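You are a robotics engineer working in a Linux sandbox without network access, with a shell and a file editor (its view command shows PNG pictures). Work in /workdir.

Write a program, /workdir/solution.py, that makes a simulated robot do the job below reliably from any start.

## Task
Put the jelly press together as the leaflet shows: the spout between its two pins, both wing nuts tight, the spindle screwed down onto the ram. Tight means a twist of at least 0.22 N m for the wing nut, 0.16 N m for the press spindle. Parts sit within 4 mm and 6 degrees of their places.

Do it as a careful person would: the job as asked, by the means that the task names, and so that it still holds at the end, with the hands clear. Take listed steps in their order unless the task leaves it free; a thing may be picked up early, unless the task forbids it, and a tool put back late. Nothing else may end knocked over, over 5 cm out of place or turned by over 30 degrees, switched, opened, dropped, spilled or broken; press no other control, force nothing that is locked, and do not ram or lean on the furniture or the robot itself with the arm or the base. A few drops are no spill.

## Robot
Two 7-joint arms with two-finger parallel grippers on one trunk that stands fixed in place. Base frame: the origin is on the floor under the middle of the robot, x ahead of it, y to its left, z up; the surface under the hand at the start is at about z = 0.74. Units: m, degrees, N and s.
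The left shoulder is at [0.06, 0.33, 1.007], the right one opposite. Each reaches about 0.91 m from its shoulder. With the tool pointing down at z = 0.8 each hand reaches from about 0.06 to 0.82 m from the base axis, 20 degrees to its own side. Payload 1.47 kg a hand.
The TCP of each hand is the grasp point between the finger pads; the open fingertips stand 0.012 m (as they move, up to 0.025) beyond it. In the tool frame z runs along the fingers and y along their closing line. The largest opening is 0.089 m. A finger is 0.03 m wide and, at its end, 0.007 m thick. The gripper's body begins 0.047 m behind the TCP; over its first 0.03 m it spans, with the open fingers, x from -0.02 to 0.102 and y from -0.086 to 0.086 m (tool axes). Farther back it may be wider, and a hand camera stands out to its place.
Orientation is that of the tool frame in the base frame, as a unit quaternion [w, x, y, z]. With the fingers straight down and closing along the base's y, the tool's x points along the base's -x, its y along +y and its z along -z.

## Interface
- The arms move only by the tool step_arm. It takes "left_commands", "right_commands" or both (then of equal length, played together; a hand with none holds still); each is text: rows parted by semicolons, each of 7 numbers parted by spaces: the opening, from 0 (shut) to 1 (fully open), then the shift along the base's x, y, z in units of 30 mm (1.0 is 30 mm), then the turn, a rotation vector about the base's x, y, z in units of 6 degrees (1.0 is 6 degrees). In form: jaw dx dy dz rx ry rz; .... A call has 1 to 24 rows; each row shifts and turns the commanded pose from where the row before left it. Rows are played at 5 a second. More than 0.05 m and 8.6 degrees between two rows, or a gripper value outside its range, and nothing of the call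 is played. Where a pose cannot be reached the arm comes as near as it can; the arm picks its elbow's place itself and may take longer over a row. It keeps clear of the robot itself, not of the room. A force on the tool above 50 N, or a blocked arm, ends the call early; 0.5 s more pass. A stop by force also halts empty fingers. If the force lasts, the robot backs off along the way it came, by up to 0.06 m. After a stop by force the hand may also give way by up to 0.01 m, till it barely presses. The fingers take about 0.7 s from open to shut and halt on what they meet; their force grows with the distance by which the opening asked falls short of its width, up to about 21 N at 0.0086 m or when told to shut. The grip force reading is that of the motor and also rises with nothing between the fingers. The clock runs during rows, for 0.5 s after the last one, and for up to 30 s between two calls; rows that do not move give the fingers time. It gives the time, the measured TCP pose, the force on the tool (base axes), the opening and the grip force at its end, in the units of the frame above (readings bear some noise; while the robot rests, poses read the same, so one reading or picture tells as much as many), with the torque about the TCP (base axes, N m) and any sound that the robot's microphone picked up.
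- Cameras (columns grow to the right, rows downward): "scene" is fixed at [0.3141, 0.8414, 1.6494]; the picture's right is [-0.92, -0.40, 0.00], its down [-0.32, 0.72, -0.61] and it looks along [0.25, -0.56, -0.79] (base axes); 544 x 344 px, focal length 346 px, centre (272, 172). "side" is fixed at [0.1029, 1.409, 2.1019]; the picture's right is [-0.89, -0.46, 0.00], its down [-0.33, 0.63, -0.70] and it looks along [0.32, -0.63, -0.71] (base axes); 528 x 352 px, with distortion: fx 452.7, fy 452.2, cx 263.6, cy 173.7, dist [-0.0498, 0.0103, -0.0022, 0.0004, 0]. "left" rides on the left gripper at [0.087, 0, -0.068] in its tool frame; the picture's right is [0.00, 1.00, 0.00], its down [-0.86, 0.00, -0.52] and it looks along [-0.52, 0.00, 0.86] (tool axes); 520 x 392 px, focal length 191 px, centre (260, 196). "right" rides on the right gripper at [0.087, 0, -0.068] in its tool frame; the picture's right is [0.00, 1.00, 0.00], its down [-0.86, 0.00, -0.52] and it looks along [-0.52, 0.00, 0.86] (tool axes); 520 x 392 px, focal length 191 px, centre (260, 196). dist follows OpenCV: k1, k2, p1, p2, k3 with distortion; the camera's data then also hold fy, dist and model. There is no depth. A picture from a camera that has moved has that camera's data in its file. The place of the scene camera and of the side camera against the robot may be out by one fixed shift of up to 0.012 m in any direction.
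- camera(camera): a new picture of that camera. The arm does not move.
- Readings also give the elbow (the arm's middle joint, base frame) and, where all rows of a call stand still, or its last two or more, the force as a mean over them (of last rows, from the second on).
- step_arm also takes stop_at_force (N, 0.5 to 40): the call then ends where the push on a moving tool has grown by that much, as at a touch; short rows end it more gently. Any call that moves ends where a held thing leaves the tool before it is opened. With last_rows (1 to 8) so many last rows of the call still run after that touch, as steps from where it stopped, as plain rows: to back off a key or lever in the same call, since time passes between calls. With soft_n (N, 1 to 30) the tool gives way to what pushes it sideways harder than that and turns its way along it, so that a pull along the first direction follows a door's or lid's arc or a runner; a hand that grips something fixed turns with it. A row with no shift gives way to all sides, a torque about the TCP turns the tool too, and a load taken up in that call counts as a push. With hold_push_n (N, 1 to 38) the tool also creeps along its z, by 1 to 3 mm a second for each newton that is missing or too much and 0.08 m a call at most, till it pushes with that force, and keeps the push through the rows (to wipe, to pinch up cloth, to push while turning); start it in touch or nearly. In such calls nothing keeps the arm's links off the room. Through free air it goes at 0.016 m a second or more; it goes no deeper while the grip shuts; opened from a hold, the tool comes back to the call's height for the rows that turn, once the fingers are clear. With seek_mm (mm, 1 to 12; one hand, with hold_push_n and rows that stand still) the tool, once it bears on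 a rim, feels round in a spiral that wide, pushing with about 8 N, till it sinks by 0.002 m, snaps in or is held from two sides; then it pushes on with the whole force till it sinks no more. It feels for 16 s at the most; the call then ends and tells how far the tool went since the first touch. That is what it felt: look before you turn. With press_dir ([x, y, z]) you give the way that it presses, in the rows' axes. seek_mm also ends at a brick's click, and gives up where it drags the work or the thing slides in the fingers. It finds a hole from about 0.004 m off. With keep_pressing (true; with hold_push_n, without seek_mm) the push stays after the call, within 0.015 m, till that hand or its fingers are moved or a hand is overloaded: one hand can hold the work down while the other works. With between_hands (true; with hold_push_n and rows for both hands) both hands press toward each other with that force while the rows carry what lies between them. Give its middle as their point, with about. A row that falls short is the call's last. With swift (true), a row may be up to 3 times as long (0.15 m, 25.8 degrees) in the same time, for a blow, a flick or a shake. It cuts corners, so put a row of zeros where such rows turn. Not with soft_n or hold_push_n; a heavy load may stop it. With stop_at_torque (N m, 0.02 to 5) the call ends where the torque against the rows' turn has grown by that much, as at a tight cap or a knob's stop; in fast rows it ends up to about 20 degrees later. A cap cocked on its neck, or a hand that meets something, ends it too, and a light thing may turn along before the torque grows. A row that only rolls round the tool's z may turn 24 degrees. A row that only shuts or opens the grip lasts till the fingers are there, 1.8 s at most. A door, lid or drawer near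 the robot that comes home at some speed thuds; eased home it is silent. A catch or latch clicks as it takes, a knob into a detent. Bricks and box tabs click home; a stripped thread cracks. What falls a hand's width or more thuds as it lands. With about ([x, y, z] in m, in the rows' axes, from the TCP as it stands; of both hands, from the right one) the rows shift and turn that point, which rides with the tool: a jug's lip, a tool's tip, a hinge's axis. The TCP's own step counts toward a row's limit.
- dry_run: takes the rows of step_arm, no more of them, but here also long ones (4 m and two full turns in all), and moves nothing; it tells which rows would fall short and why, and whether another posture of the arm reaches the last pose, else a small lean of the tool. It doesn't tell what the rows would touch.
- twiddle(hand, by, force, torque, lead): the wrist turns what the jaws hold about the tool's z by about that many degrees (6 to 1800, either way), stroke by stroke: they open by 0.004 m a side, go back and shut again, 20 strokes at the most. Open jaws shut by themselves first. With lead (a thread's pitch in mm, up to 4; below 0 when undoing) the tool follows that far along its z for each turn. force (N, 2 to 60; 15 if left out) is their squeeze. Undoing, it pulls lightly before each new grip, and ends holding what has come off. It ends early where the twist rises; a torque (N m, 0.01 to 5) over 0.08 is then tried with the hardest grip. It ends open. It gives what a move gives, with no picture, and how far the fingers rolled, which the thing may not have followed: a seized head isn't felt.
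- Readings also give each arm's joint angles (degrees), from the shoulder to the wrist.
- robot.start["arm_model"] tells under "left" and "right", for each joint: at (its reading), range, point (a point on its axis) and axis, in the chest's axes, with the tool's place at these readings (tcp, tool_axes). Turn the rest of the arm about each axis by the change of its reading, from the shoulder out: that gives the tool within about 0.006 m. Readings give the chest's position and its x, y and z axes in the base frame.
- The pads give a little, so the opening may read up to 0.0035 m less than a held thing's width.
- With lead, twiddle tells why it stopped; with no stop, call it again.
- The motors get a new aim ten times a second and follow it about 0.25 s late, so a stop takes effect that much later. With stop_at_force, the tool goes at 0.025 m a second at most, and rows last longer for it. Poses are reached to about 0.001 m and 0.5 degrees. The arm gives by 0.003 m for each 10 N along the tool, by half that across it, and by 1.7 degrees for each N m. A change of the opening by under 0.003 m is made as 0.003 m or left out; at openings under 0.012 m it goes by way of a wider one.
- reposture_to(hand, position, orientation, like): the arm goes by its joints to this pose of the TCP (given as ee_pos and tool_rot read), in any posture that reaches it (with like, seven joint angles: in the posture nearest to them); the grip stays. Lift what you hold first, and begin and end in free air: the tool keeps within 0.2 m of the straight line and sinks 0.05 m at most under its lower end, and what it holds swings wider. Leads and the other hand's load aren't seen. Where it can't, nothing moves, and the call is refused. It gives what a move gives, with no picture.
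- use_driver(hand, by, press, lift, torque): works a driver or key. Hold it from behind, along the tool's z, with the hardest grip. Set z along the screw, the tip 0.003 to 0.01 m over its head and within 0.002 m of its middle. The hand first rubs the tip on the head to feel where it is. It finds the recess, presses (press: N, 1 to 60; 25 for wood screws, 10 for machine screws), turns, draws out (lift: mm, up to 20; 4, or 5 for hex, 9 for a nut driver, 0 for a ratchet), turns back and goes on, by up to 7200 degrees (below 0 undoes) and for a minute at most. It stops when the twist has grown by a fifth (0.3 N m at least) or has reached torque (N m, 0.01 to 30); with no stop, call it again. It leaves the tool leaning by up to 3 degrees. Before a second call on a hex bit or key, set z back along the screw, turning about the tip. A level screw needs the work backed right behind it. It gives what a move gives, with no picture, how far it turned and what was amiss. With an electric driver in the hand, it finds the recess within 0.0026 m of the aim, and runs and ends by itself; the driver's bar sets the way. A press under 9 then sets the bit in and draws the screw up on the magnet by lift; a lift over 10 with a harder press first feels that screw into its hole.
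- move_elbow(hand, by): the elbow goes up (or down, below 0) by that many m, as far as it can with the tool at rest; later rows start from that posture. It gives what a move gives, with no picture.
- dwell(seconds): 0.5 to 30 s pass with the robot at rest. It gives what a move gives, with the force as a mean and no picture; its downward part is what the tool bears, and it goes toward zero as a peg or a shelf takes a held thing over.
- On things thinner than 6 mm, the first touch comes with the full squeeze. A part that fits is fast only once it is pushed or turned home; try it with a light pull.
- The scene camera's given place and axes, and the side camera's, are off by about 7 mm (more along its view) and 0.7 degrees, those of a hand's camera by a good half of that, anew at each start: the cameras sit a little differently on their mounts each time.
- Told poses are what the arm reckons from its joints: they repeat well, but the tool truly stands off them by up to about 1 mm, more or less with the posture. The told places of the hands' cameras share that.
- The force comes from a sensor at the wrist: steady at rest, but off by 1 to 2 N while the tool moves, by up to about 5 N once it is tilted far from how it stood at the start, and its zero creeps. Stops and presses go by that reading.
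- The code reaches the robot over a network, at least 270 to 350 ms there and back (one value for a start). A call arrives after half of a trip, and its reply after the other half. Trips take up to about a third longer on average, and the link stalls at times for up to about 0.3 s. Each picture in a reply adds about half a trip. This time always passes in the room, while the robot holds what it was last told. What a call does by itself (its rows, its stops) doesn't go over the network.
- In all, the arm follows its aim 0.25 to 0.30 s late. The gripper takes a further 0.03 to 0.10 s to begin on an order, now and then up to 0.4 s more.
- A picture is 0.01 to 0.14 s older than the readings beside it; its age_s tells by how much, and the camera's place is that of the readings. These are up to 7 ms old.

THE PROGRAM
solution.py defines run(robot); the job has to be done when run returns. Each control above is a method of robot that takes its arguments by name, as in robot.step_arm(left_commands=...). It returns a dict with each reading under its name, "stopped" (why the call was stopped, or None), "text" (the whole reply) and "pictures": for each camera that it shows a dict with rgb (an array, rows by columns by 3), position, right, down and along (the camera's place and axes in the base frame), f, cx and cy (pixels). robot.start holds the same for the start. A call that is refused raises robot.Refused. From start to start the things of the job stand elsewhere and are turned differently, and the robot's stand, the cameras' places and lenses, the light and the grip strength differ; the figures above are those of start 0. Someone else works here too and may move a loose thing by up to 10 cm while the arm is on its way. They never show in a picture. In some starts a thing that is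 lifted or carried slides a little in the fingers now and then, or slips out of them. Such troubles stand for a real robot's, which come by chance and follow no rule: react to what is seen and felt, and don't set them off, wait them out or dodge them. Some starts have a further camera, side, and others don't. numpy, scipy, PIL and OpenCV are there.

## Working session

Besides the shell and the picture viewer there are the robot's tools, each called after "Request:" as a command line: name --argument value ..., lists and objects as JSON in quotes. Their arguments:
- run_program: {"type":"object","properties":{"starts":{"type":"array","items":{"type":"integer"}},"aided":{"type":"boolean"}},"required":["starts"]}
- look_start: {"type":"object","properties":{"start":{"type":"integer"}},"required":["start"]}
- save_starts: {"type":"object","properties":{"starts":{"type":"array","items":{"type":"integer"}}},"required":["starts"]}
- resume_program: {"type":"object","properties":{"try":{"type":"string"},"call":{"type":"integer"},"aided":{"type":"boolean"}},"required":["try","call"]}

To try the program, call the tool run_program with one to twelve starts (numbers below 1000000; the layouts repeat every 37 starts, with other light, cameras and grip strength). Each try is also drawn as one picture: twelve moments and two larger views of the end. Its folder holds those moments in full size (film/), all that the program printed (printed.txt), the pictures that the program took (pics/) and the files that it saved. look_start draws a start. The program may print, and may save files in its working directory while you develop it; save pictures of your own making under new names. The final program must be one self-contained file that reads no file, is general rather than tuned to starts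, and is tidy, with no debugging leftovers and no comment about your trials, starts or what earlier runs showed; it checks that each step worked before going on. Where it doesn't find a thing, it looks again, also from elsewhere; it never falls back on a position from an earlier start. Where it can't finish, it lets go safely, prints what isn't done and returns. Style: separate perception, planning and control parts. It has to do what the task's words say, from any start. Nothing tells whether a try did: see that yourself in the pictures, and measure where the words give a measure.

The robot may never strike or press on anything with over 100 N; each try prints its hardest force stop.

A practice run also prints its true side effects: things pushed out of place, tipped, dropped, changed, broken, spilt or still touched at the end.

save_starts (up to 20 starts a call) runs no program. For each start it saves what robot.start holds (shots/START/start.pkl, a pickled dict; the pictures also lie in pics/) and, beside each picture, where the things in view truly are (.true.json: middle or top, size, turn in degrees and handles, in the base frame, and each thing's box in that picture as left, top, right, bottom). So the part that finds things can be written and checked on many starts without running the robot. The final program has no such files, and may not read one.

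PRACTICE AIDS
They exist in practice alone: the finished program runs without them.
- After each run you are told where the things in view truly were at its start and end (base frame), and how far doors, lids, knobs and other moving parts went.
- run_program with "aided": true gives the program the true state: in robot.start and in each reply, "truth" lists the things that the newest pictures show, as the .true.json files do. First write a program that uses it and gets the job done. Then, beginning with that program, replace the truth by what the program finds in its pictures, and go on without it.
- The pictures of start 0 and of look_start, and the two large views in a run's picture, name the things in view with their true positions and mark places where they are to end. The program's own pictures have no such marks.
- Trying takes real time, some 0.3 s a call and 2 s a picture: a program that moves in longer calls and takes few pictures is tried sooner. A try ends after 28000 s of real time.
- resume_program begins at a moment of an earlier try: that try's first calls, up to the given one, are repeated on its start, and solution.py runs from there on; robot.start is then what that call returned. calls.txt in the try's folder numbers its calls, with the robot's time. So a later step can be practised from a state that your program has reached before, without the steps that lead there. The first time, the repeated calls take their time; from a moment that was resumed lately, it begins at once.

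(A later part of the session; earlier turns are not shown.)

```bash
cd /workdir && cat src/c_fit.py src/d_map.py
```

```text
# =============================================================================================
# Perception: pictures, and fitting part models to their edges
# =============================================================================================

CAMERA_ON_TOOL = np.array([[0.0, -0.8560, -0.5170, 0.0866],
                           [1.0, 0.0, 0.0, 0.0],
                           [0.0, -0.5170, 0.8560, -0.0675],
                           [0.0, 0.0, 0.0, 1.0]])

# How a pose may be off: each column is one likely shift and turn, in the base's axes.
FLAT = np.diag([0.02, 0.02, 0, 0, 0, 0.3])
ROUND = np.diag([0.02, 0.02, 0, 0, 0, 0])
LOOSE = np.diag([0.02, 0.02, 0.01, 0.2, 0.2, 0.3])
UPWARD = np.diag([0, 0, MM, 0, 0, 0])
MOUNT_SPREAD = np.diag([3 * MM, 3 * MM, 6 * MM] + [0.4 * DEG] * 3)

# How each paint looks against the table: the mean and spread of its brightness; then for redness
# and for yellowness the value at the table's brightness, its slope with brightness, its spread.
PALETTE = {
    "table": (0.0, 0.25, 0.0, -0.07, 0.018, -0.01, -0.22, 0.04),
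    "green": (-0.55, 0.45, -0.29, 0.35, 0.11, -0.22, -0.29, 0.05),
    "white": (0.33, 0.22, -0.04, -0.07, 0.025, -0.27, -0.19, 0.045),
    "grey": (-0.6, 0.55, -0.09, 0.02, 0.04, -0.375, -0.04, 0.06),
    "black": (-1.8, 0.45, -0.09, 0.0, 0.035, -0.38, 0.0, 0.05),
    "oak": (-0.8, 0.48, 0.12, -0.12, 0.036, -0.025, -0.27, 0.056),
    "walnut": (-0.9, 0.42, 0.17, -0.13, 0.04, -0.2, -0.2, 0.06),
    "red": (-1.2, 0.53, 0.13, -0.515, 0.1, -0.14, -0.18, 0.08),
}


class Thing:
    """A part in the room: its kind, its model and where it is believed to be."""

    def __init__(self, kind, pose, shape=None):
        self.kind, self.pose = kind, pose
        self.shape = shape or SHAPES[kind]
        self.fitted = False

    @property
    def middle(self):
        return carry(self.pose, self.shape.middle)

    @property
    def cloud(self):
        return carry(self.pose, self.shape.cloud)

    def moved(self, pose):
        return Thing(self.kind, pose, self.shape)

    def entry(self, starts, ends, grow=-0.3 * MM):
        """The share of each way, from start to end, after which it enters the thing; else 1."""
        starts = np.broadcast_to(starts, ends.shape)
        ways, offsets = ends - starts, self.middle - starts
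        along = np.clip(np.sum(ways * offsets, 1) / np.sum(ways * ways, 1), 0, 1)
        near = norm(ways * along[:, None] - offsets) < self.shape.radius + abs(grow)
        shares = np.ones(len(ends))
        if near.any():
            back = inverse(self.pose)
            shares[near] = self.shape.entry(carry(back, starts[near]), carry(back, ends[near]), grow)
        return shares


def ground_under(things, points, top=TABLE + 0.06):
    """The height of what lies under each point, from a given height down."""
    ends = points * (1, 1, 0) + TABLE * Z
    shares = [thing.entry(ends + (top - TABLE) * Z, ends, 0) for thing in things]
    return top + (TABLE - top) * np.min([np.ones(len(points))] + shares, 0)


class Lens:
    """How a hand's camera truly sits against its told place."""

    def __init__(self):
        self.error = np.eye(4)


class View:
    """One picture from a hand's camera."""

    def __init__(self, picture, lens, opening):
        self.rgb = np.asarray(picture["rgb"], np.float32) / 255
        self.lens, self.opening = lens, opening
        self.focal = picture["f"]
        self.centre = np.array([picture["cx"], picture["cy"]]) - 0.5
        self.told = np.eye(4)
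        self.told[:3] = np.array([picture[k] for k in ("right", "down", "along", "position")]).T

    @property
    def tool(self):
        return self.told @ inverse(CAMERA_ON_TOOL)

    @property
    def pose(self):
        return self.told @ self.lens.error

    @property
    def eye(self):
        return origin(self.pose)

    def project(self, points):
        """Pixel places and depths of points."""
        local = carry(inverse(self.pose), points)
        depth = np.maximum(local[..., 2], 1e-3)
        return self.centre + self.focal * local[..., :2] / depth[..., None], depth

    def slopes(self, points):
        """How the pixel places of points change as these move: one 2 x 3 matrix for each."""
        pixels, depth = self.project(points)
        axes = self.pose[:3, :3].T
        return ((self.focal * axes[:2] - (pixels - self.centre)[..., None] * axes[2])
                / depth[:, None, None])

    def at_height(self, pixels, z):
        """Where the rays through pixels meet a level plane."""
        flat = (np.asarray(pixels, float) - self.centre) / self.focal
        rays = np.concatenate([flat, np.ones_like(flat[..., :1])], -1) @ self.pose[:3, :3].T
        return self.eye + rays * ((z - self.eye[2]) / np.minimum(rays[..., 2], -1e-3))[..., None]

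    def sample(self, image, pixels, how=cv2.INTER_LINEAR):
        grid = np.asarray(pixels, np.float32)
        flat = grid.reshape(-1, 2)
        padded = np.zeros((-(-len(flat) // 512) * 512 + 512, 2), np.float32)
        padded[:len(flat)] = flat
        values = cv2.remap(image, padded.reshape(-1, 512, 2), None, how,
                           borderMode=cv2.BORDER_REPLICATE)
        return values.reshape(-1, *image.shape[2:])[:len(flat)].reshape(
            grid.shape[:-1] + image.shape[2:])

    def silhouette(self, solids, pose):
        mask = np.zeros(self.rgb.shape[:2], np.uint8)
        pixels, depth = self.project(carry(pose, np.vstack(solids)))
        pixels = np.c_[(pixels * 8).round(), depth > 0.01].astype(np.int32)
        for corners in np.split(pixels, np.cumsum([len(s) for s in solids[:-1]])):
            corners = corners[corners[:, 2] > 0, :2]
            if len(corners) > 2:
                cv2.fillConvexPoly(mask, cv2.convexHull(corners), 1, shift=3)
        return mask

    def covered(self, things, margin=1):
        """The pixels that things cover, with a margin in pixels."""
        mask = np.zeros(self.rgb.shape[:2], np.uint8)
        for thing in things:
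            mask |= self.silhouette(thing.shape.solids, thing.pose)
        return cv2.dilate(mask, np.ones((2 * margin + 1,) * 2, np.uint8))

    @cached_property
    def hand(self):
        """The pixels that the camera's own gripper covers."""
        mask = self.silhouette(gripper(self.opening).solids[:9], self.tool)
        return cv2.dilate(mask, np.ones((9, 9), np.uint8))

    @cached_property
    def tones(self):
        """Each pixel's brightness, redness and yellowness, as logarithms, against the table's."""
        red, green, blue = np.log(cv2.GaussianBlur(self.rgb, (3, 3), 0.6) + 0.03).transpose(2, 0, 1)
        tones = np.dstack([(red + green + blue) / 3, red - green, green - blue])
        some = tones[::3, ::3][self.hand[::3, ::3] == 0]
        table = np.array([-0.5, 0.09, 0.41])
        for spread in ((0.6, 0.13, 0.17), (0.5, 0.07, 0.1), (0.5, 0.05, 0.08)):
            alike = some[norm((some - table) / spread) < 1]
            if len(alike) > 100:
                table = np.median(alike, 0)
        return (tones - table).astype(np.float32)

    @cached_property
    def paints(self):
        """For each paint, how likely each pixel is to show it; a speck is unlike its surround."""
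        light, red, yellow = self.tones.transpose(2, 0, 1)
        noise = 1 + 0.5 * np.minimum(light, 0) ** 2
        odds = {}
        for name, (mean, spread, *lines) in PALETTE.items():
            square = ((light - mean) / spread) ** 2
            for tone, (at, slope, width) in zip((red, yellow), (lines[:3], lines[3:])):
                square += ((tone - at - slope * light) / (width * noise)) ** 2
            odds[name] = (1 + square / 8) ** -5.5 / (spread * lines[2] * lines[5] * noise ** 2)
        total = sum(odds.values()) + 2
        paints = {name: (value / total).astype(np.float32) for name, value in odds.items()}
        surround = cv2.medianBlur((self.rgb * 255).astype(np.uint8), 41) / np.float32(255)
        contrast = np.log((cv2.GaussianBlur(self.rgb, (3, 3), 0.6) + 0.1) / (surround + 0.1))
        paints["speck"] = 1 - np.exp(-np.sum(contrast ** 2, -1) / np.float32(0.12))
        return paints

    def imagined(self, tool):
        """The same camera at another pose of the tool, to tell what it would show."""
        other = copy.copy(self)
        other.hand, other.told = self.hand, tool @ CAMERA_ON_TOOL
        return other

    def shows(self, points, others=()):
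        """Which points lie in the picture, clear of the gripper and of other things."""
        pixels, depth = self.project(points)
        limit = np.array(self.rgb.shape[1::-1]) - 5
        seen = (depth > 0.03) & np.all((pixels > 4) & (pixels < limit), -1)
        seen &= self.sample(self.hand, pixels, cv2.INTER_NEAREST) == 0
        for other in others:
            seen[seen] = other.entry(self.eye, points[seen]) == 1
        return seen


def visible_edges(view, thing, others):
    """Indices of the thing's edge points that should show in the view."""
    index = thing.shape.outline(carry(inverse(thing.pose), view.eye))
    points = carry(thing.pose, thing.shape.edges.points[index])
    return index[view.shows(points, [o for o in others if o is not thing])]


def edge_normals(view, thing, index):
    """Edge points in the room, their pixel places, picture normals and the normals' slopes."""
    points = carry(thing.pose, thing.shape.edges.points[index])
    slopes = view.slopes(points)
    tangent = np.einsum("nij,nj->ni", slopes, thing.shape.edges.along[index] @ thing.pose[:3, :3].T)
    normal = unit(tangent[:, ::-1] * (1, -1))
    return points, view.project(points)[0], normal, np.einsum("ni,nij->nj", normal, slopes)


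def find_edges(view, pixels, normal, reach):
    """Offset and contrast of the likeliest picture edge across each expected one."""
    steps = np.arange(-np.ceil(2 * reach) - 2, np.ceil(2 * reach) + 2.1, 0.5)
    line = pixels[:, None] + steps[:, None] * normal[:, None]
    side = (normal[:, ::-1] * (1, -1))[:, None]
    colours = sum(view.sample(view.rgb, line + k * side, cv2.INTER_CUBIC) for k in (-1, 0, 1)) / 3
    light = 0.15 + (colours[:, 3:] + colours[:, :-3]).mean(-1) / 2
    contrast = norm(colours[:, 3:] - colours[:, :-3])
    steps = steps[:-3] + 0.75
    before, here, after = contrast[:, :-2], contrast[:, 1:-1], contrast[:, 2:]
    relative = here / light[:, 1:-1]
    merit = np.where((here >= before) & (here > after),
                     relative / (relative + 0.4) * np.exp(-0.5 * (steps[1:-1] / reach) ** 2), 0)
    best = np.arange(len(pixels)), merit.argmax(1)
    bend = np.minimum((before - 2 * here + after)[best], -1e-6)
    offset = steps[1:-1][best[1]] + np.clip(0.25 * (before - after)[best] / bend, -0.25, 0.25)
    return offset, np.where(merit[best] > 0, relative[best], 0)


def twist_rows(slopes, points, centre):
    return np.hstack([slopes, np.cross(points - centre, slopes)])


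def twisted(pose, step, centre):
    return shift(*step[:3]) @ turned_about(centre, step[3:]) @ pose


def fit(things, spreads, views, others=(), reaches=(4, 2.8, 2, 1.4, 1, 1), lenses=(), focus=None):
    """Move things, and any given lenses, until their edges lie on those in the pictures.

    Each round looks for edges within one of the reaches, in pixels. Edges near a given focus
    count most.
    """
    spread = block_diag(*spreads, *[MOUNT_SPREAD] * len(lenses))
    total, shown = np.zeros(len(spread)), {}
    for count, reach in enumerate(reaches):
        matrix, vector = np.zeros((len(spread),) * 2), np.zeros(len(spread))
        for (i, thing), view in itertools.product(enumerate(things), views):
            if count % 3 == 0:
                shown[i, view] = visible_edges(view, thing, {*things, *others})
            if len(shown[i, view]) < 4:
                continue
            points, pixels, normal, slopes = edge_normals(view, thing, shown[i, view])
            offset, contrast = find_edges(view, pixels, normal, reach)
            weight = (contrast ** 2 / (contrast ** 2 + 0.05)
                      / (1 + (offset / (0.6 * reach)) ** 2) ** 2 / reach ** 2)
            if focus is not None:
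                weight *= 0.05 + np.exp(-(norm(points - focus) / 0.04) ** 2)
            rows = np.zeros((len(points), len(spread)))
            rows[:, 6 * i:6 * i + 6] = twist_rows(slopes, points, thing.middle)
            if view.lens in lenses:
                k = 6 * (len(things) + lenses.index(view.lens))
                rows[:, k:k + 6] = -twist_rows(slopes @ view.pose[:3, :3],
                                               carry(inverse(view.pose), points), 0)
            matrix += rows.T @ (rows * weight[:, None])
            vector += rows.T @ (offset * weight)
        step = np.linalg.solve(spread.T @ matrix @ spread + np.eye(len(spread)),
                               spread.T @ vector - total)
        total += step
        moves = (spread @ step).reshape(-1, 6)
        for thing, move in zip(things, moves):
            thing.pose = twisted(thing.pose, move, thing.middle)
        for lens, move in zip(lenses, moves[len(things):]):
            lens.error = lens.error @ twisted(np.eye(4), move, np.zeros(3))


def play_in_hand(thing, tool):
    """How a held thing may be off: most of all it slides on the pads or swings between them."""
    axes = tool[:3, :3]
    turns = axes * (2 * DEG, 6 * DEG, 1 * DEG)
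    lever = thing.middle - carry(tool, 0.02 * Z)
    return np.block([[axes * (3 * MM, 0.8 * MM, 1.5 * MM), np.cross(turns.T, lever).T],
                     [np.zeros((3, 3)), turns]])


def edge_support(thing, views, others=()):
    """The share of the thing's expected edges that the pictures confirm, and their number."""
    marks = [np.zeros(0)]
    for view in views:
        index = visible_edges(view, thing, others)
        if len(index):
            _, pixels, normal, _ = edge_normals(view, thing, index)
            offset, contrast = find_edges(view, pixels, normal, 1.0)
            marks.append(contrast ** 2 / (contrast ** 2 + 0.03) * np.exp(-(offset / 1.0) ** 2))
    marks = np.concatenate(marks)
    return marks.sum() / (len(marks) + 5), len(marks)


# =============================================================================================
# Perception: the table, and what stands on it besides the parts
# =============================================================================================


def grid(low, high, cell, z=TABLE):
    """Points of a level grid; the first index runs along x and the second along y."""
    xs, ys = (np.arange(a, b, cell) for a, b in zip(low[:2], high[:2]))
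    return np.stack(np.broadcast_arrays(xs[:, None], ys, z), -1)


def depth_inside(outline, points):
    """How far points lie inside a convex outline; negative outside it."""
    sides = ConvexHull(outline).equations
    return -(np.asarray(points)[..., :2] @ sides[:, :2].T + sides[:, 2]).max(-1)


def grown(outline, margin):
    around = np.reshape(outline, (-1, 1, 2)) + polygon(margin, 8)
    return cv2.convexHull(around.reshape(-1, 2).astype(np.float32))[:, 0]


def table_outline(views):
    """The rectangle round the largest level patch that has the table's colour."""
    cells = grid((-0.3, -1.3), (1.3, 1.3), 0.01)
    votes, seen = np.zeros((2, *cells.shape[:2]))
    for view in views:
        pixels, distance = view.project(cells)[0], norm(cells - view.eye)
        glare = view.sample(view.rgb, pixels).min(-1) > 0.93
        weight = (view.shows(cells) & ~glare & (distance < 1.1)) / distance ** 2
        votes += weight * (view.sample(view.paints["table"], pixels) > 0.5)
        seen += weight
    patch = ndimage.binary_opening(votes > 0.45 * seen, np.ones((3, 3)))
    labels, count = ndimage.label(ndimage.binary_dilation(patch, iterations=3))
    if not count:
        return None
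    largest = patch & (labels == np.bincount(labels[patch]).argmax())
    return cv2.boxPoints(cv2.minAreaRect(cells[largest][:, :2].astype(np.float32)))


def find_clutter(views, things, *regions, cell=0.01):
    """Convex things round whatever hides the table from every side and is no known thing."""
    cells = grid(regions[-1].min(0), regions[-1].max(0), cell)
    bare = [(view.paints["table"] > 0.5).astype(np.float32) for view in views]
    known = [view.covered(things, 2) for view in views]

    def see_through(points):
        clear, blocked = np.zeros((2, *points.shape[:-1]))
        for view, table, mask in zip(views, bare, known):
            pixels = view.project(points)[0]
            counts = (view.shows(points) & (norm(points - view.eye) < 0.8)
                      & (view.sample(view.rgb, pixels).min(-1) < 0.93))
            table = view.sample(table, pixels) > 0.5
            clear += counts & table
            blocked += counts & ~table & (view.sample(mask, pixels, cv2.INTER_NEAREST) == 0)
        return clear, blocked

    clear, blocked = see_through(cells)
    footprint = (blocked >= 2) & (clear <= 0.15 * blocked)
    footprint &= np.all([depth_inside(region, cells) > cell for region in regions], 0)
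    footprint = ndimage.binary_opening(footprint, np.ones((2, 2)))
    labels, count = ndimage.label(footprint, np.ones((3, 3)))
    room = ndimage.distance_transform_edt(footprint) * cell
    clutter = []
    for patch in (labels == k + 1 for k in range(count)):
        heights = np.arange(0, min(0.3, 6 * room[patch].max()), cell)
        columns = cells[patch][:, None] + heights[:, None] * Z
        clear, blocked = see_through(columns)
        solid = columns[np.minimum.accumulate((clear <= 0.15 * blocked), axis=1)]
        corners = (solid[:, None] + box((-6, 6), (-6, 6), (0, 10))).reshape(-1, 3)
        shape = Shape([corners[ConvexHull(corners).vertices]], 6 * MM)
        clutter.append(Thing("clutter", np.eye(4), shape))
    return clutter
```

```bash
cd /workdir && cat src/e_search.py src/e_world.py src/f_route.py
```

```text
# =============================================================================================
# Perception: searching for parts
# =============================================================================================

# How many there are of a kind; its paints; how many turns about its z leave it the same (0 if it
# is round); the turns in which it rests on a flat top; the least merit at which it is believed.
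Kind = namedtuple("Kind", "count paints symmetry rests least")
UPRIGHT = np.zeros(3)
KINDS = {
    "stand": Kind(1, ("green",), 1, (UPRIGHT,), 0.25),
    "yoke": Kind(1, ("green",), 2, (UPRIGHT,), 0.25),
    "ring": Kind(1, ("grey", "black"), 9, (UPRIGHT,), 0.25),
    "rack": Kind(1, ("walnut",), 2, (UPRIGHT,), 0.25),
    "board": Kind(1, ("walnut",), 1, (UPRIGHT,), 0.25),
    "hoop": Kind(1, ("red",), 9, (UPRIGHT,), 0.25),
    "pan": Kind(1, ("white",), 1, (UPRIGHT,), 0.17),
    "stave": Kind(9, ("oak",), 2, (UPRIGHT, X * 90 * DEG, Y * 90 * DEG), 0.37),
    "ram": Kind(1, ("walnut", "oak"), 0, (UPRIGHT, X * 111 * DEG), 0.25),
    "spindle": Kind(1, ("black", "grey"), 6, (X * 90 * DEG,), 0.25),
    "washer": Kind(2, ("white", "grey"), 0, (UPRIGHT,), 0.45),
    "nut": Kind(2, ("speck",), 2, (UPRIGHT, X * 98 * DEG), 0.47),
}
SUPPORTS = ("rack", "board")
SPINDLE_SEAT = shift(95 * MM, 0, 11 * MM)     # in the frame of the board


def resting(shape, vector):
    """The pose in which a turned body rests on z = 0 with its middle over the origin."""
    pose = turn(vector)
    x, y, _ = carry(pose, shape.middle)
    return shift(-x, -y, -carry(pose, shape.corners)[:, 2].min()) @ pose if norm(vector) else pose


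def painted(view, kind):
    return sum(view.paints[name] for name in KINDS[kind].paints)


def best_views(views, point, count):
    showing = [view for view in views if view.shows(point + 0.02 * np.array([X, Y, -X, -Y])).any()]
    return sorted(showing, key=lambda view: norm(view.eye - point))[:count]


def evidence(views, images, masks, cells, levels, cell):
    """For a stack of level grids, the mean over the views of what they show at each cell."""
    sums = np.zeros((levels, *cells.shape[:2], 2), np.float32)
    for view, image, mask in zip(views, images, masks):
        pair = np.dstack([image, np.ones_like(image)]) * (mask == 0)[..., None]
        weight = (view.project(cells)[1] > 0.05) * (0.4 / norm(cells - view.eye)) ** 2
        weight = np.repeat(weight[..., None], 2, -1).astype(np.float32)
        lens = np.array([[view.focal, 0, view.centre[0]], [0, view.focal, view.centre[1]],
                         [0, 0, 1]]) @ view.pose[:3, :3].T
        for level in range(levels):
            plane = np.c_[cell * Y, cell * X, cells[0, 0] + level * cell * Z - view.eye]
            sums[level] += weight * cv2.warpPerspective(
                pair, lens @ plane, cells.shape[1::-1],
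                flags=cv2.INTER_LINEAR | cv2.WARP_INVERSE_MAP)
    return sums[..., 0] / (sums[..., 1] + 0.3)


def probes_of(thing, cell):
    """Points just inside a thing's edges, which count for it, and beside it, which count against."""
    shape = thing.shape
    outward = unit(shape.edges.first + shape.edges.second)
    inner, outer = (shape.edges.points + k * outward for k in (-0.6 * cell, 1.6 * cell))
    inner = carry(thing.pose, inner[shape.distance(inner) < 0.3 * MM])
    outer = carry(thing.pose, outer[shape.distance(outer) > cell])
    outer = outer[thing.entry(outer + 0.2 * Z, outer - 0.2 * Z) == 1]
    count = int(np.clip(shape.radius / MM * 1.5, 50, 200))
    inner, outer = (p[np.linspace(0, len(p) - 1, count).astype(int)] for p in (inner, outer))
    return np.vstack([inner, outer]), np.repeat([1, -0.7], count).astype(np.float32) / count


def likely_poses(kind, views, known, region):
    """Poses within a convex region at which the kind's paints fill its model, best first."""
    shape, (count, paints, symmetry, rests, _) = SHAPES[kind], KINDS[kind]
    cell = 4 * MM if shape.radius > 0.03 else 2.5 * MM
    cells = grid(region.min(0) - shape.radius - 0.04, region.max(0) + shape.radius + 0.04, cell)
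    masked = [thing for thing in known if thing.kind not in SUPPORTS or "walnut" in paints]
    top = 0.02 + max(carry(resting(shape, vector), shape.corners)[:, 2].max() for vector in rests)
    images = [np.maximum(painted(view, kind), 0.3 - 0.3 * view.paints["table"])
              if kind != "nut" else painted(view, kind) for view in views]
    volume = evidence(views, images, [view.covered(masked) | view.hand for view in views],
                      cells, int(top / cell) + 2, cell)
    inside = depth_inside(region, cells) > 0
    nearest = ndimage.distance_transform_edt((volume.max(0) < 0.35) | ~inside) * cell
    hollow = max(shape.distance(shape.middle[None])[0], 0)
    middles = np.argwhere(inside & (nearest < hollow + 3 * cell))
    if not len(middles):
        return []
    feet = cells[tuple(middles.T)]
    feet[:, 2] = ground_under(known, feet)
    strides = np.array(volume.strides)[[1, 2, 0]] // volume.itemsize
    starts = np.c_[middles, np.round((feet[:, 2] - TABLE) / cell)].astype(int) @ strides
    found = []
    for vector in rests:
        rest = resting(shape, vector)
        probes, weights = probes_of(Thing(kind, rest), cell)
        period = 2 * np.pi / (1 if norm(vector) else symmetry or np.inf)
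        steps = max(1, int(np.ceil(period / min(20 * DEG, 1.6 * cell / shape.radius))))
        for k in range(steps):
            spin = turn(Z * period * k / steps)
            spots = np.round(carry(spin, probes) / cell).astype(int)
            spots[:, 2] = np.clip(spots[:, 2], 0, len(volume) - 1)
            scores = volume.take(starts[:, None] + spots @ strides, mode="clip") @ weights
            for _ in range(count + 6):
                i = scores.argmax()
                if scores[i] < 0.08:
                    break
                found.append((scores[i], shift(*feet[i]) @ spin @ rest))
                scores[np.abs(middles - middles[i]).max(1) * cell < 0.016] = 0
    return [pose for _, pose in sorted(found, key=lambda pair: -pair[0])]


def paint_share(thing, views, others):
    """The share of the thing's expected surface that shows its paints."""
    faces, normals = (column[:300] for column in thing.shape.faces)
    points, normals = carry(thing.pose, faces), normals @ thing.pose[:3, :3].T
    marks = [np.zeros(3)]
    for view in views:
        front = points[np.sum(unit(view.eye - points) * normals, 1) > 0.3]
        shown = front[view.shows(front, [other for other in others if other is not thing])]
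        marks.append(view.sample(painted(view, thing.kind), view.project(shown)[0]))
    return np.concatenate(marks).mean()


def merit(thing, views, others):
    return edge_support(thing, views, others)[0] * np.sqrt(paint_share(thing, views, others))


def freedom(thing):
    """How a loose thing may be moved in a fit."""
    lying = tilt_of(thing.pose) > 5 * DEG
    if lying and thing.kind == "stave":
        return LOOSE
    spread = FLAT if KINDS[thing.kind].symmetry or lying else ROUND
    return spread + UPWARD * (thing.pose[2, 3] > TABLE + MM)


def overlap(first, second):
    if norm(first.middle - second.middle) > first.shape.radius + second.shape.radius:
        return False
    points = carry(inverse(second.pose) @ first.pose, first.shape.faces.points[:60])
    return np.mean(second.shape.distance(points) < 1.5 * MM) > 0.25


def polish(thing, views, others):
    """Refit a thing from nearby poses for as long as that helps; tell its merit."""
    symmetry, extent = KINDS[thing.kind].symmetry, norm(thing.shape.corners[:, :2]).max()
    slide, swing = min(0.012, extent / 4), min(0.012 / extent, 15 * DEG)
    moves = [shift(*way * slide) for way in (X, -X, Y, -Y)]
    if thing.shape.high[0] > 2 * thing.shape.high[1]:
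        moves += [shift(2.2 * slide), shift(-2.2 * slide)]
    moves += [turn(Z * angle) for angle in (swing, -swing, np.pi)[:(0, 3, 2)[min(symmetry, 2)]]]
    views, others = best_views(views, thing.middle, 6), [o for o in others if o is not thing]
    best, tried = -1, [np.eye(4)]
    for _ in range(4):
        rivals = [thing.moved(thing.pose @ move) for move in tried]
        for rival in rivals:
            fit([rival], [freedom(rival)], views, others, (2.8, 2, 1.4, 1, 1))
        merits = [merit(rival, views, others) for rival in rivals]
        if max(merits) < best + 0.01:
            break
        best, thing.pose, tried = max(merits), rivals[np.argmax(merits)].pose, moves
    return best


def search(kind, views, known, region, wanted):
    """The likeliest further things of a kind, each fitted to the pictures, with their merits."""
    shape, least, found = SHAPES[kind], KINDS[kind].least, []
    poses = [board.pose @ SPINDLE_SEAT @ turn(Z * k * 30 * DEG) for board in known for k in (0, 1)
             if (board.kind, kind) == ("board", "spindle")]
    poses += likely_poses(kind, views, known, region)
    distinct = (9 if KINDS[kind].symmetry == 9 else 25) * DEG
    while poses and len(found) < wanted + (10 if shape.radius < 0.03 else 4):
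        middle = carry(poses[0], shape.middle)
        near = [norm(carry(pose, shape.middle) - middle) < 0.02 for pose in poses]
        rivals = []
        for pose in itertools.compress(poses, near):
            if len(rivals) < 5 and all(apart(pose, other.pose)[1] > distinct for other in rivals):
                rivals.append(Thing(kind, pose))
        close = best_views(views, middle, 6)
        others = known + [thing for thing, value in found if value > least]
        for thing in rivals:
            fit([thing], [freedom(thing)], close, others)
        merits = [merit(thing, close, others) for thing in rivals]
        best, value = rivals[np.argmax(merits)], max(merits)
        if 0.5 * least < value < 0.55:
            value = polish(best, close, others)
        poses = [pose for pose, gone in zip(poses, near)
                 if not gone and not (value > least and overlap(Thing(kind, pose), best))]
        if not any(overlap(best, other) for other in others if other.kind not in SUPPORTS):
            found.append((best, value))
        if sum(value > least + 0.1 for _, value in found) >= wanted:
            break
    return sorted(found, key=lambda pair: -pair[1])


# =============================================================================================
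# Perception: what is believed about the room
# =============================================================================================

LARGE = ("stand", "yoke", "ring", "rack", "board", "hoop", "pan")
SMALL = ("washer", "nut")


class World:
    """The table and the things on it."""

    def __init__(self):
        self.things, self.outline = [], None

    def every(self, kind):
        return [thing for thing in self.things if thing.kind == kind]

    def loose(self, kind):
        return [thing for thing in self.every(kind) if not thing.fitted]

    def fitted(self, kind):
        return [thing for thing in self.every(kind) if thing.fitted]

    def besides(self, *things):
        return [thing for thing in self.things if thing not in things]

    def missing(self, kind):
        return KINDS[kind].count - len(self.every(kind))

    def chart(self, views, lenses):
        """Find the table and the things in a first survey, and calibrate the lenses on them."""
        region = grown(self.outline, 0.02)
        self.find(LARGE, views, region, 0.7)
        fit(self.things, [FLAT] * len(self.things), views, (), (5, 4, 3, 3, 2, 2), lenses)
        self.things = [thing for thing in self.things
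                       if polish(thing, views, self.things) > KINDS[thing.kind].least]
        for kinds in (LARGE, ("stave", "ram", "spindle")):
            self.find(kinds, views, region)
            fit(self.things, [freedom(thing) for thing in self.things], views, (),
                (2, 2, 1.4, 1.4, 1, 1), lenses)
        self.things += find_clutter(views, self.things, self.outline)
        for board in self.every("board"):
            self.find(("washer",), views, grown(board.cloud[:, :2], 0.01))

    def find(self, kinds, views, region, leniency=1.0):
        """Search a region for the missing things of some kinds."""
        for kind in filter(self.missing, kinds):
            known = [thing for thing in self.things if thing.kind != "clutter"
                     or (kind in SMALL and thing.shape.high[2] > TABLE + 0.05)]
            found = search(kind, views, known, region, self.missing(kind))
            note("found", kind, [(round(v, 2), t.middle.round(3), round(tilt_of(t.pose) / DEG)) for t, v in found[:self.missing(kind) + 1]])
            self.things += [thing for thing, value in found[:self.missing(kind)]
                            if value > leniency * KINDS[kind].least]

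    def take_stock(self, views, region, kinds):
        """From new pictures, forget what has left a region and look there for what is missing."""
        for thing in list(self.things):
            if thing.fitted or depth_inside(region, thing.middle) < 0:
                continue
            if thing.kind == "clutter":
                gone = thing.shape.radius < 0.1
            else:
                gone = (self.in_sight(thing, views)
                        and polish(thing, views, self.things) < 0.8 * KINDS[thing.kind].least)
            if gone:
                note("gone", thing.kind, thing.middle)
                self.things.remove(thing)
        self.find([kind for kind in KINDS if kind in kinds or kind not in SMALL], views, region)
        self.things += find_clutter(views, self.things, self.outline, region)

    def in_sight(self, thing, views):
        """Whether the pictures would show enough of a thing to tell that it is there."""
        points = carry(thing.pose, thing.shape.faces.points[:60])
        return any(norm(view.eye - thing.middle) < 0.5
                   and view.shows(points, self.besides(thing)).mean() > 0.55 for view in views)

    def confirm(self, thing, view, spread=None, focus=None):
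        """Refit a thing to a new picture, if the picture bears it out."""
        spread = freedom(thing) if spread is None else spread
        trial, others, value = thing, self.besides(thing), -1
        widest = np.clip(3 * MM * view.focal / norm(view.eye - thing.middle), 2.5, 6)
        for _ in range(4):
            rival = trial.moved(trial.pose)
            fit([rival], [spread], [view], others, [*np.geomspace(widest, 1, 6), 1], focus=focus)
            gain = merit(rival, [view], others) - value
            if gain < 0.02:
                break
            trial, value = rival, value + gain
        note("confirm", thing.kind, round(value, 2), (trial.middle - thing.middle) / MM, turn_vector(trial.pose @ inverse(thing.pose)) / DEG)
        if value < 0.6 * KINDS[thing.kind].least:
            return False
        thing.pose = trial.pose
        return True


# =============================================================================================
# Planning: reach, clearance and routes
# =============================================================================================

LONGEST_ARM = 0.642       # from shoulder to wrist, with the elbow still a little bent
FLANGE = 0.247            # from the TCP back to the level of the wrist joint
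WRIST_OFFSET = 0.076      # from the tool's axis to the wrist joint
ROW_SHIFT, ROW_TURN = 0.035, 8 * DEG
OVER_LOOSE_THINGS = TABLE + 0.115
BERTH = 0.02              # clearance kept while crossing the table

Load = namedtuple("Load", "shape pose")               # a held part; its pose is in the tool's frame
Route = namedtuple("Route", "across down joints")


class Chain:
    """The joints of one arm."""

    def __init__(self, model, chest):
        self.zero, self.limits = np.radians(model["at"]), np.radians(model["range"])
        self.points = carry(chest, model["point"])
        self.axes = unit(np.array(model["axis"]) @ chest[:3, :3].T)
        self.shoulder = self.points[0]
        self.tool = chest @ shift(*model["tcp"])
        self.tool[:3, :3] = chest[:3, :3] @ np.array(model["tool_axes"]).T
        quarter, half = (np.array([turned_about(p, a * angle)
                                   for p, a in zip(self.points, self.axes)])
                         for angle in (np.pi / 2, np.pi))
        self.fixed = (np.eye(4) + half) / 2
        self.cosine, self.sine = np.eye(4) - self.fixed, quarter - self.fixed

    def forward(self, joints):
        """The tool's pose, and a point and the direction of each joint's axis."""
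        angles = (joints - self.zero)[:, None, None]
        frames = np.array(list(itertools.accumulate(
            self.fixed + np.cos(angles) * self.cosine + np.sin(angles) * self.sine, np.matmul)))
        points, axes = (np.einsum("nij,nj->ni", frames[:, :3, :3], v)
                        for v in (self.points, self.axes))
        return frames[-1] @ self.tool, points + frames[:, :3, 3], axes

    def solve(self, joints, tool):
        """The joints that the least motion leads to for this pose, or None."""
        for _ in range(12):
            now, points, axes = self.forward(joints)
            error = np.r_[origin(tool) - origin(now), turn_vector(tool @ inverse(now))]
            if norm(error) < 1e-3:
                inside = np.all(np.abs(joints - self.limits.mean(1))
                                < np.ptp(self.limits, axis=1) / 2 - 3 * DEG)
                return joints if inside else None
            slopes = np.hstack([np.cross(axes, origin(now) - points), axes])
            step = slopes @ np.linalg.solve(slopes.T @ slopes + 1e-4 * np.eye(6), error)
            joints = joints + step * min(1, 0.3 / np.abs(step).max())
        return None

    def stretch(self, tools):
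        """About how far the wrist stands from the shoulder at each pose."""
        axis = tools[..., :3, 2]
        back = self.shoulder - tools[..., :3, 3] + FLANGE * axis
        along = np.sum(back * axis, -1)
        return np.hypot(along, norm(back - along[..., None] * axis) - WRIST_OFFSET)

    def wrist_angle(self, tools):
        """About how far the last joint is turned from the middle of its range at each pose."""
        side, axis = tools[..., :3, 0], tools[..., :3, 2]
        level = side + (axis - Z) * side[..., 2:] / (1.0001 - axis[..., 2:])
        out = tools[..., :3, 3] - self.shoulder
        return wrap(np.arctan2(level[..., 1], level[..., 0]) - np.arctan2(out[..., 1], out[..., 0]))

    def effort(self, tools):
        """How awkward each pose is for the arm; infinite if it is out of reach."""
        lean, stretch, wrist = lean_of(tools), self.stretch(tools), abs(self.wrist_angle(tools))
        cost = lean + 10 * np.maximum(stretch - 0.61, 0) + np.maximum(wrist - 125 * DEG, 0)
        return np.where((lean < 58 * DEG) & (stretch < LONGEST_ARM) & (wrist < 155 * DEG),
                        cost, np.inf)

    def pulled_in(self, tool):
        """The pose, drawn level toward the shoulder till it is within reach."""
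        inward = unit((self.shoulder - origin(tool)) * (1, 1, 0))
        for _ in range(20):
            excess = self.stretch(tool) - LONGEST_ARM
            if excess < 0.1 * MM:
                break
            tool = shift(*inward * excess) @ tool
        return tool

    def balls(self, joints):
        """Middles of balls that cover the links; the first ones cover the column."""
        tool, points, _ = self.forward(joints)
        bones = [self.shoulder - 0.26 * Z, *points[[0, 2, 3, 4]],
                 origin(tool) - FLANGE * tool[:3, 2]]
        return np.vstack([np.linspace(a, b, n) for a, b, n in
                          zip(bones, bones[1:], (7, 7, 2, 9, 3))])


class Room:
    """What a moving hand must keep clear of: points on things, and balls on the robot."""

    LINK = 0.06

    def __init__(self, points, robot_balls=()):
        self.points = np.reshape(points, (-1, 3))
        self.balls = np.reshape(robot_balls, (-1, 3))
        self.tree = cKDTree(self.points)

    def gap(self, shape, pose, enough=BERTH):
        """The clearance of a body from the things, the table aside."""
        near = self.tree.query_ball_point(carry(pose, shape.middle), shape.radius + enough,
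                                          return_sorted=False)
        gap = shape.gap(carry(inverse(pose), self.points[near]), enough)
        return min(gap, shape.gap(carry(inverse(pose), self.balls), enough + self.LINK) - self.LINK)

    def hand_gap(self, tool, opening, load=None, enough=BERTH):
        gap = self.gap(gripper(opening), tool, enough)
        return min(gap, self.gap(load.shape, tool @ load.pose, enough)) if load else gap

    def links_clear(self, balls):
        """Whether an arm's moving links are clear of the table, the things and the robot."""
        balls = balls[14:]
        others = norm(balls[:, None] - self.balls[7:]).min(initial=1) - 2 * self.LINK
        things = self.tree.query(balls, distance_upper_bound=0.1)[0].min() - self.LINK
        return min(others, things, balls[:, 2].min() - self.LINK - TABLE) > 0.005


def lowest(tool, opening, load=None):
    """The height of the lowest point of a hand and what it holds."""
    low = carry(tool, gripper(opening).corners)[:, 2].min()
    return min(low, carry(tool @ load.pose, load.shape.corners)[:, 2].min()) if load else low


def glide(start, end, spin=None, when=(0, 1), step=ROW_SHIFT):
    """Tool poses along a line, turning by spin about the vertical over a part of the way."""
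    (yaw, lean), (last_yaw, last_lean) = yaw_and_lean(start), yaw_and_lean(end)
    spin = wrap(last_yaw - yaw) if spin is None else spin
    moves = norm(origin(end) - origin(start)) / step
    turns = 1.05 * np.hypot(spin, norm(last_lean - lean)) / ROW_TURN
    knots = np.unique([0, *when, 1])
    poses = []
    for a, b in zip(knots, knots[1:]):
        count = max(moves * (b - a), turns if a == when[0] else 0, 1e-6)
        for t in np.linspace(a, b, int(np.ceil(count)) + 1)[1:]:
            share = np.interp(t, when, (0, 1))
            poses.append(tool_pose(origin(start) + t * (origin(end) - origin(start)),
                                   yaw + share * spin, lean + share * (last_lean - lean)))
    return poses


def follow(chain, joints, poses, room):
    """The joints at the end of a way, or None if the arm can't go it."""
    for pose in poses:
        joints = chain.solve(joints, pose)
        if joints is None or not room.links_clear(chain.balls(joints)):
            return None
    return joints


def find_route(chain, joints, start, goal, room, opening, load=None):
    """A route that leads up, across and down to the goal; or None."""
    def column(foot, height):
        line = glide(foot, raised(foot, height - foot[2, 3]), step=0.02)
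        return [foot] + [chain.pulled_in(pose) for pose in line]

    def clear(poses, margin):
        return all(room.hand_gap(pose, opening, load, margin + MM) >= margin for pose in poses)

    margins = [min(0.006, room.hand_gap(end, opening, load) - 0.7 * MM) for end in (start, goal)]
    base = max(end[2, 3] + max(0, OVER_LOOSE_THINGS - lowest(end, opening, load))
               for end in (start, goal))
    spin = wrap(yaw_and_lean(goal)[0] - yaw_and_lean(start)[0])
    for height in base + np.array([0, 0.02, 0.045, 0.07, 0.1, 0.14, 0.18, 0.23]):
        up, down = column(start, height), column(goal, height)[::-1]
        if not (clear(up, margins[0]) and clear(down, margins[1])):
            return None
        for way, when in itertools.product((spin, spin - np.copysign(2 * np.pi, spin)),
                                           ((0, 1), (0.5, 1), (0, 0.5))):
            across = [chain.pulled_in(pose) for pose in glide(up[-1], down[0], way, when)]
            if min(lowest(pose, opening, load) for pose in across) < OVER_LOOSE_THINGS - 0.01:
                continue
            if clear(across, BERTH - MM):
                end = follow(chain, joints, up[1:] + across + down[1:], room)
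                if end is not None:
                    return Route(up[1:] + across, down[1:], end)
    return None
```

```bash
cd /workdir && cat src/g_grips.py src/g_views.py src/h_arm.py
```

```text
# =============================================================================================
# Planning: grips, seats and transfers
# =============================================================================================

# Where a part can be pinched: a point between the pads, the closing line, the part's width there
# and how far below the point the fingers reach.
Pinch = namedtuple("Pinch", "point axis width depth")
Grip = namedtuple("Grip", "pose width")               # the tool's pose is in the part's frame
Take = namedtuple("Take", "hand thing grip opening")


def pinches(point, axis, width, depths, degrees=(0,)):
    return [Pinch(carry(turn(Z * angle * DEG), MM * np.array(point)),
                  carry(turn(Z * angle * DEG), unit(axis)), width * MM, depth * MM)
            for angle in degrees for depth in depths]


PINCHES = {
    "pan": pinches((89.4, 0, 13), X, 6, (8.8,), range(40, 321, 20)),
    "ring": pinches((56, 0, 13), X, 24, (11, 3.5), range(0, 360, 40)),
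    "stave": pinches((0, 0, 87), Y, 6, (8,)) + pinches((0, 0, 87), X, 27, (8,))
    + [pinch for z in (66, 48) for pinch in
       pinches((0, 0, z), Y, 11.8, (11,)) + pinches((0, 0, z), X, 30.6, (5,))],
    "hoop": pinches((62.2, 0, 12), X, 4.4, (10, 3.5), range(0, 360, 40)),
    "ram": pinches((0, 0, 88), X, 31.2, (14,), range(0, 180, 15)),
    "yoke": pinches((0, 0, 8), Y, 34.8, (6,)),
    "washer": pinches((0, 0, 2), X, 21.8, (4, 1.3), range(0, 180, 15)),
    "nut": pinches((0, 0, 17), Y, 3.4, (4,)) + pinches((0, 0, 17), X, 44.4, (2,)),
    "spindle": pinches((0, 0, 67.3), Y, 48, (8,), (0, 60, 120))
    + pinches((0, 0, 67.3), X, 51.8, (12,), (0, 60, 120)),
}


def grips(kind, pose):
    """The grips on a part in a pose, from above or leaning about the closing line."""
    found = []
    for pinch in PINCHES[kind]:
        point, axis = carry(pose, pinch.point), pose[:3, :3] @ pinch.axis
        if abs(axis[2]) > 0.45:
            continue
        down = unit(axis[2] * axis - Z)
        aside = np.cross(axis, down)
        for lean, flip in itertools.product(np.radians([0, 20, -20, 35, -35, 45, -45, 55, -55]), (1, -1)):
            along, corner = np.cos(lean) * down + np.sin(lean) * aside, 0.015 * np.sin(lean)
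            tip = point + (pinch.depth - abs(corner)) * down + corner * aside
            tool = shift(*tip - finger_length(pinch.width) * along)
            tool[:3, :3] = np.c_[np.cross(flip * axis, along), flip * axis, along]
            found.append(Grip(inverse(pose) @ tool, pinch.width))
    return found


# How a part goes in: its height over its seat when it may first touch, and when it is let go.
Fitting = namedtuple("Fitting", "entry release")
FITTINGS = {
    "pan": Fitting(11 * MM, 0), "ring": Fitting(8 * MM, 0), "stave": Fitting(14 * MM, 0),
    "hoop": Fitting(18 * MM, 10.5 * MM), "ram": Fitting(81.3 * MM, 0), "yoke": Fitting(30 * MM, 0),
    "washer": Fitting(14 * MM, 3 * MM), "nut": Fitting(0, 0), "spindle": Fitting(0, 0),
}


class Seat(namedtuple("Seat", "base local entry release")):
    """A place for a part, in the frame of the thing that takes it, or on the table."""

    @property
    def pose(self):
        return self.base.pose @ self.local if self.base else self.local


def free_seats(world, kind):
    """The next place for a part of a kind, in each of the turns that it may have there."""
    stand, = world.every("stand")
    base = {"ring": "pan", "stave": "ring", "hoop": "ring", "ram": "ring", "spindle": "yoke"}
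    base = world.fitted(base[kind])[0] if kind in base else stand
    spots = {
        "pan": [place(0, 0, PLATE, -90 * DEG)],
        "ring": [shift(z=4 * MM)],
        "stave": [turn(Z * NINTH * k) @ place(SOCKET, 0, 4 * MM, 90 * DEG) for k in range(9)],
        "hoop": [shift(z=81.5 * MM)],
        "ram": [shift(z=18 * MM)],
        "yoke": [shift(z=POST_TOP)],
        "washer": [shift(x, 0, POST_TOP + 16 * MM) for x in (POST, -POST)],
        "nut": [shift(x, 0, STUD_TOP) for x in (POST, -POST)],
        "spindle": [shift(z=22 * MM)],
    }[kind]
    spots = [spot for spot in spots if all(
        norm((origin(base.pose @ spot) - origin(other.pose))[:2]) > 0.015
        for other in world.fitted(kind))]
    spot = max(spots, key=lambda spot: abs(origin(inverse(stand.pose) @ base.pose @ spot)[0]))
    turns = 12 if kind in ("ram", "washer", "nut", "spindle") else KINDS[kind].symmetry
    return [Seat(base, spot @ turn(Z * 2 * np.pi * k / turns), *FITTINGS[kind])
            for k in range(turns)]


def cheapest(options, extra):
    """Go through (least cost, option) pairs by their full cost, finding extra costs as needed."""
    waiting = []
    for count, (least, option) in enumerate(sorted(options, key=lambda pair: pair[0])):
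        while waiting and waiting[0][0] <= least:
            yield heapq.heappop(waiting)[2]
        cost = least + extra(*option)
        if cost < np.inf:
            heapq.heappush(waiting, (cost, count, option))
    yield from (option for *_, option in sorted(waiting))


def crowding(gap):
    return np.inf if gap < 0.6 * MM else max(0.0, 1 - gap / (6 * MM)) ** 2


def column_gap(room, tool, opening, height=0.06):
    """The clearance of a hand that comes straight down to a pose."""
    gap = lowest(tool, opening) - TABLE + 5.3 * MM
    if gap < 5.3 * MM:
        return 0
    for lift in np.arange(0, height + MM, 0.015):
        gap = min(gap, room.gap(gripper(opening), raised(tool, lift), 6 * MM))
        if gap < 0:
            break
    return gap


def approach(rooms, thing, grip):
    """The opening with which to come down on a thing, and the cost of how close that is."""
    tool, options = thing.pose @ grip.pose, []
    if gripper(grip.width + 3 * MM).gap(carry(inverse(grip.pose), thing.shape.cloud), MM) < 0:
        return 0, np.inf
    for margin in (11 * MM, 7 * MM, 4 * MM):
        opening = max(grip.width + 2 * margin, 0.013)
        cost = crowding(column_gap(rooms[thing], tool, opening)) + 2 * crowding(margin - MM)
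        cost += 9 * (column_gap(Room(thing.cloud), raised(tool, MM), opening, 0.02) < 0.6 * MM)
        options.append((cost, -opening))
        if cost == 0:
            break
    cost, opening = min(options)
    return -opening, cost if cost < 9 else np.inf


def parting(grip):
    """The opening with which a part is let go."""
    return max(grip.width + 7 * MM, 0.013)


class Planner:
    """Chooses the hand, the grip and the place for each move of a part."""

    def __init__(self, world, chains):
        self.world, self.chains = world, chains

    def room(self, *without, balls=()):
        clouds = [thing.cloud for thing in self.world.besides(*without)]
        return Room(np.vstack([np.zeros((0, 3))] + clouds), balls)

    def transfers(self, things, seats, most_lean, prices=0):
        """Takes, each with a seat, by which a thing gets to one of the seats; the best first."""
        rooms = {thing: self.room(thing) for thing in things}
        goals, options = np.array([seat.pose for seat in seats]), []
        lifts = np.array([shift(z=seat.entry + 5 * MM) for seat in seats])
        for thing in things:
            for grip, (hand, chain) in itertools.product(grips(thing.kind, thing.pose),
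                                                         self.chains.items()):
                pick, puts = chain.effort(thing.pose @ grip.pose), goals @ grip.pose
                if pick < np.inf:
                    costs = pick + chain.effort(lifts @ puts) + prices
                    costs += 0.3 * norm(goals[:, :3, 3] - origin(thing.pose))
                    costs[lean_of(puts) > most_lean] = np.inf
                    options += [(costs[i], (hand, thing, grip, seats[i]))
                                for i in np.argsort(costs)[:6] if costs[i] < np.inf]
        approaches = {}

        def extra(hand, thing, grip, seat):
            if id(grip) not in approaches:
                approaches[id(grip)] = approach(rooms, thing, grip)
            if approaches[id(grip)][1] == np.inf:
                return np.inf
            tool = raised(seat.pose, seat.release) @ grip.pose
            return approaches[id(grip)][1] + crowding(column_gap(rooms[thing], tool, parting(grip)))

        for hand, thing, grip, seat in cheapest(options, extra):
            yield Take(hand, thing, grip, approaches[id(grip)][0]), seat

    def direct(self, kind):
        """Transfers of a loose part of a kind straight to its seat."""
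        return self.transfers(self.world.loose(kind), free_seats(self.world, kind), 3 * DEG)

    def relays(self, thing):
        """Transfers of a part to where it stands upright and can be taken to its seat."""
        kind, shape = thing.kind, thing.shape
        finals = np.array([seat.pose for seat in free_seats(self.world, kind)])
        seats, prices = self.resting_places(thing)
        goals, onward = np.array([seat.pose for seat in seats]), np.full(len(seats), np.inf)
        for grip, chain in itertools.product(grips(kind, np.eye(4)), self.chains.values()):
            if lean_of(grip.pose) < 3 * DEG:
                onward = np.minimum(onward, chain.effort(goals @ grip.pose)
                                    + chain.effort(finals @ grip.pose).min())
        return self.transfers([thing], seats, np.pi, prices + onward)

    def resting_places(self, thing):
        """Seats where a part can stand for a while, and the cost of how crowded each is."""
        if thing.kind == "spindle":
            seats = [Seat(board, SPINDLE_SEAT @ turn(Z * k * 15 * DEG), 24 * MM, 0)
                     for board in self.world.every("board") for k in range(24)]
            return seats, np.zeros(len(seats))
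        outline = self.world.outline
        cells = grid(outline.min(0), outline.max(0), 0.025).reshape(-1, 3)
        extent = norm(thing.shape.corners[:, :2]).max()
        points = np.vstack([other.cloud for other in self.world.besides(thing)])
        gaps = cKDTree(points[:, :2]).query(cells[:, :2])[0] - extent
        edge = depth_inside(outline, cells) - extent
        reach = np.max([norm(cells - chain.shoulder) for chain in self.chains.values()], 0)
        prices = 8 * np.maximum(0.07 - gaps, 0) + 8 * np.maximum(0.07 - edge, 0)
        usable = np.flatnonzero((gaps > 0.015) & (edge > 0.02) & (reach < 1.15))
        angles = np.arange(0, 360, 20) * DEG
        return ([Seat(None, place(*cells[i], angle), 0, 0) for i in usable for angle in angles],
                np.repeat(prices[usable], len(angles)))


# =============================================================================================
# Planning: where to look from
# =============================================================================================

SURVEY_HEIGHT = TABLE + 0.32


def coverage(view, cells):
    """How well a view shows each cell from each of four sides."""
    sight = view.eye - cells
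    sides = np.array([X, Y, -X, -Y])
    facing = np.maximum(unit(sight * (1, 1, 0)) @ sides.T, 0) ** 2
    sharpness = np.minimum(0.42 / norm(sight), 1.1) ** 3
    return facing * (sharpness * view.shows(cells))[:, None]


def next_views(chains, views, cells, outline, count, least_gain):
    """The hands and tool poses whose pictures would add the most to what is seen of the cells."""
    options = []
    for hand, chain in chains.items():
        for radius, bearing, facing in itertools.product(
                (0.32, 0.42, 0.52, 0.62), np.arange(-120, 121, 15) * DEG,
                np.arange(45, 316, 45) * DEG):
            point = chain.shoulder * (1, 1, 0) + radius * heading(bearing) + SURVEY_HEIGHT * Z
            own_side = point[1] * np.sign(chain.shoulder[1]) > -0.1
            if own_side and -0.06 < depth_inside(outline, point):
                tool = tool_pose(point, bearing + facing)
                options.append((hand, tool, coverage(views[0].imagined(tool), cells)))
    covered, chosen = sum(coverage(view, cells) for view in views), []
    while options and len(chosen) < count:
        gains = [np.mean(np.exp(-2 * covered) * (1 - np.exp(-2 * more))) for *_, more in options]
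        if max(gains) < least_gain:
            break
        hand, tool, more = options.pop(int(np.argmax(gains)))
        covered = covered + more
        chosen.append((hand, tool))
    return chosen


def views_round(chains, point, height, count):
    """Hands and tool poses that show a point from several sides, with the camera over it."""
    chosen = []
    for yaw in np.arange(count) * 2 * np.pi / count:
        options = []
        for (hand, chain), turned in itertools.product(chains.items(), np.radians([0, 25, -25])):
            tool = chain.pulled_in(tool_pose(point * (1, 1, 0) + height * Z
                                             - 0.02 * heading(yaw + turned), yaw + turned))
            aside = norm((origin(tool) - point)[:2])
            if abs(chain.wrist_angle(tool)) < 150 * DEG:
                options.append((aside + 0.05 * abs(turned) + 0.1 * chain.stretch(tool), hand, tool))
        chosen += [option[1:] for option in sorted(options, key=lambda option: option[0])[:1]]
    return chosen


# =============================================================================================
# Control: one arm's motions and touches
# =============================================================================================


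class Trouble(Exception):
    """A step did not work out; the text says which and how."""


def read_pose(reply, hand):
    w, *axis = unit(reply[hand + "_tool_rot"])
    angle = wrap(2 * np.arctan2(norm(axis), w))
    return shift(*reply[hand + "_ee_pos"]) @ turn(unit(axis) * angle)


def step_between(start, end):
    return np.r_[origin(end) - origin(start), turn_vector(end @ inverse(start))]


STILL = np.zeros(6)


class Arm:
    """One arm with its gripper and camera."""

    def __init__(self, robot, hand):
        self.robot, self.hand = robot, hand
        chest = shift(*robot.start["chest position"])
        chest[:3, :3] = np.array(robot.start["chest axes"]).T
        self.chain = Chain(robot.start["arm_model"][hand], chest)
        self.lens, self.held, self.load = Lens(), None, None
        self.read(robot.start)
        self.jaw = self.opening

    def read(self, reply):
        self.reply = reply
        self.tool = read_pose(reply, self.hand)
        self.joints = np.radians(reply[self.hand + "_joint angles"])
        self.opening = reply[self.hand + "_grip_width"]
        self.force = np.array(reply[self.hand + "_contact_force"])
        self.torque = np.array(reply[self.hand + "_ft_torque"])
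        if self.held:
            self.held.pose = self.tool @ self.load.pose

    def hold(self, thing):
        """Take it that a thing, or nothing, now rides with the tool."""
        self.held = thing
        self.load = thing and Load(thing.shape, inverse(self.tool) @ thing.pose)

    def rows(self, steps, **options):
        """Play steps, each a shift and a rotation vector; tell why they were stopped, if so."""
        text = "; ".join(" ".join(f"{value:.4f}" for value in (
            np.clip(self.jaw / WIDEST, 0, 1), *step[:3] / 0.03, *step[3:] / (6 * DEG)))
            for step in np.reshape(steps, (-1, 6)))
        self.read(self.robot.step_arm(**{self.hand + "_commands": text}, **options))
        return self.reply["stopped"]

    def travel(self, poses):
        """Go through poses in free air."""
        while poses:
            chunk, poses = [self.tool] + poses[:22], poses[22:]
            steps = [step_between(a, b) for a, b in zip(chunk, chunk[1:])]
            stopped = self.rows(steps + [STILL] * (not poses))
            distance, angle = apart(self.tool, chunk[-1])
            if stopped or distance > 0.008 or angle > 3 * DEG:
                raise Trouble(f"the {self.hand} arm did not arrive ({stopped or 'fell short'})")

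    def nudge(self, step, pace=0.02, **options):
        """Shift and turn by a step, in rows no longer than the pace, and come to rest."""
        step = np.r_[step, STILL][:6]
        count = int(np.clip(np.ceil(max(norm(step[:3]) / pace, norm(step[3:]) / (4 * DEG))), 1, 22))
        return self.rows([step / count] * count + [STILL] * 2, **options)

    def move(self, goal, pace=0.02, **options):
        return self.nudge(step_between(self.tool, goal), pace, **options)

    def set_jaw(self, opening):
        self.jaw = opening
        self.rows([STILL] * 3)

    def look(self):
        picture = self.robot.camera(camera=self.hand)["pictures"][self.hand]
        return View(picture, self.lens, self.opening)
```

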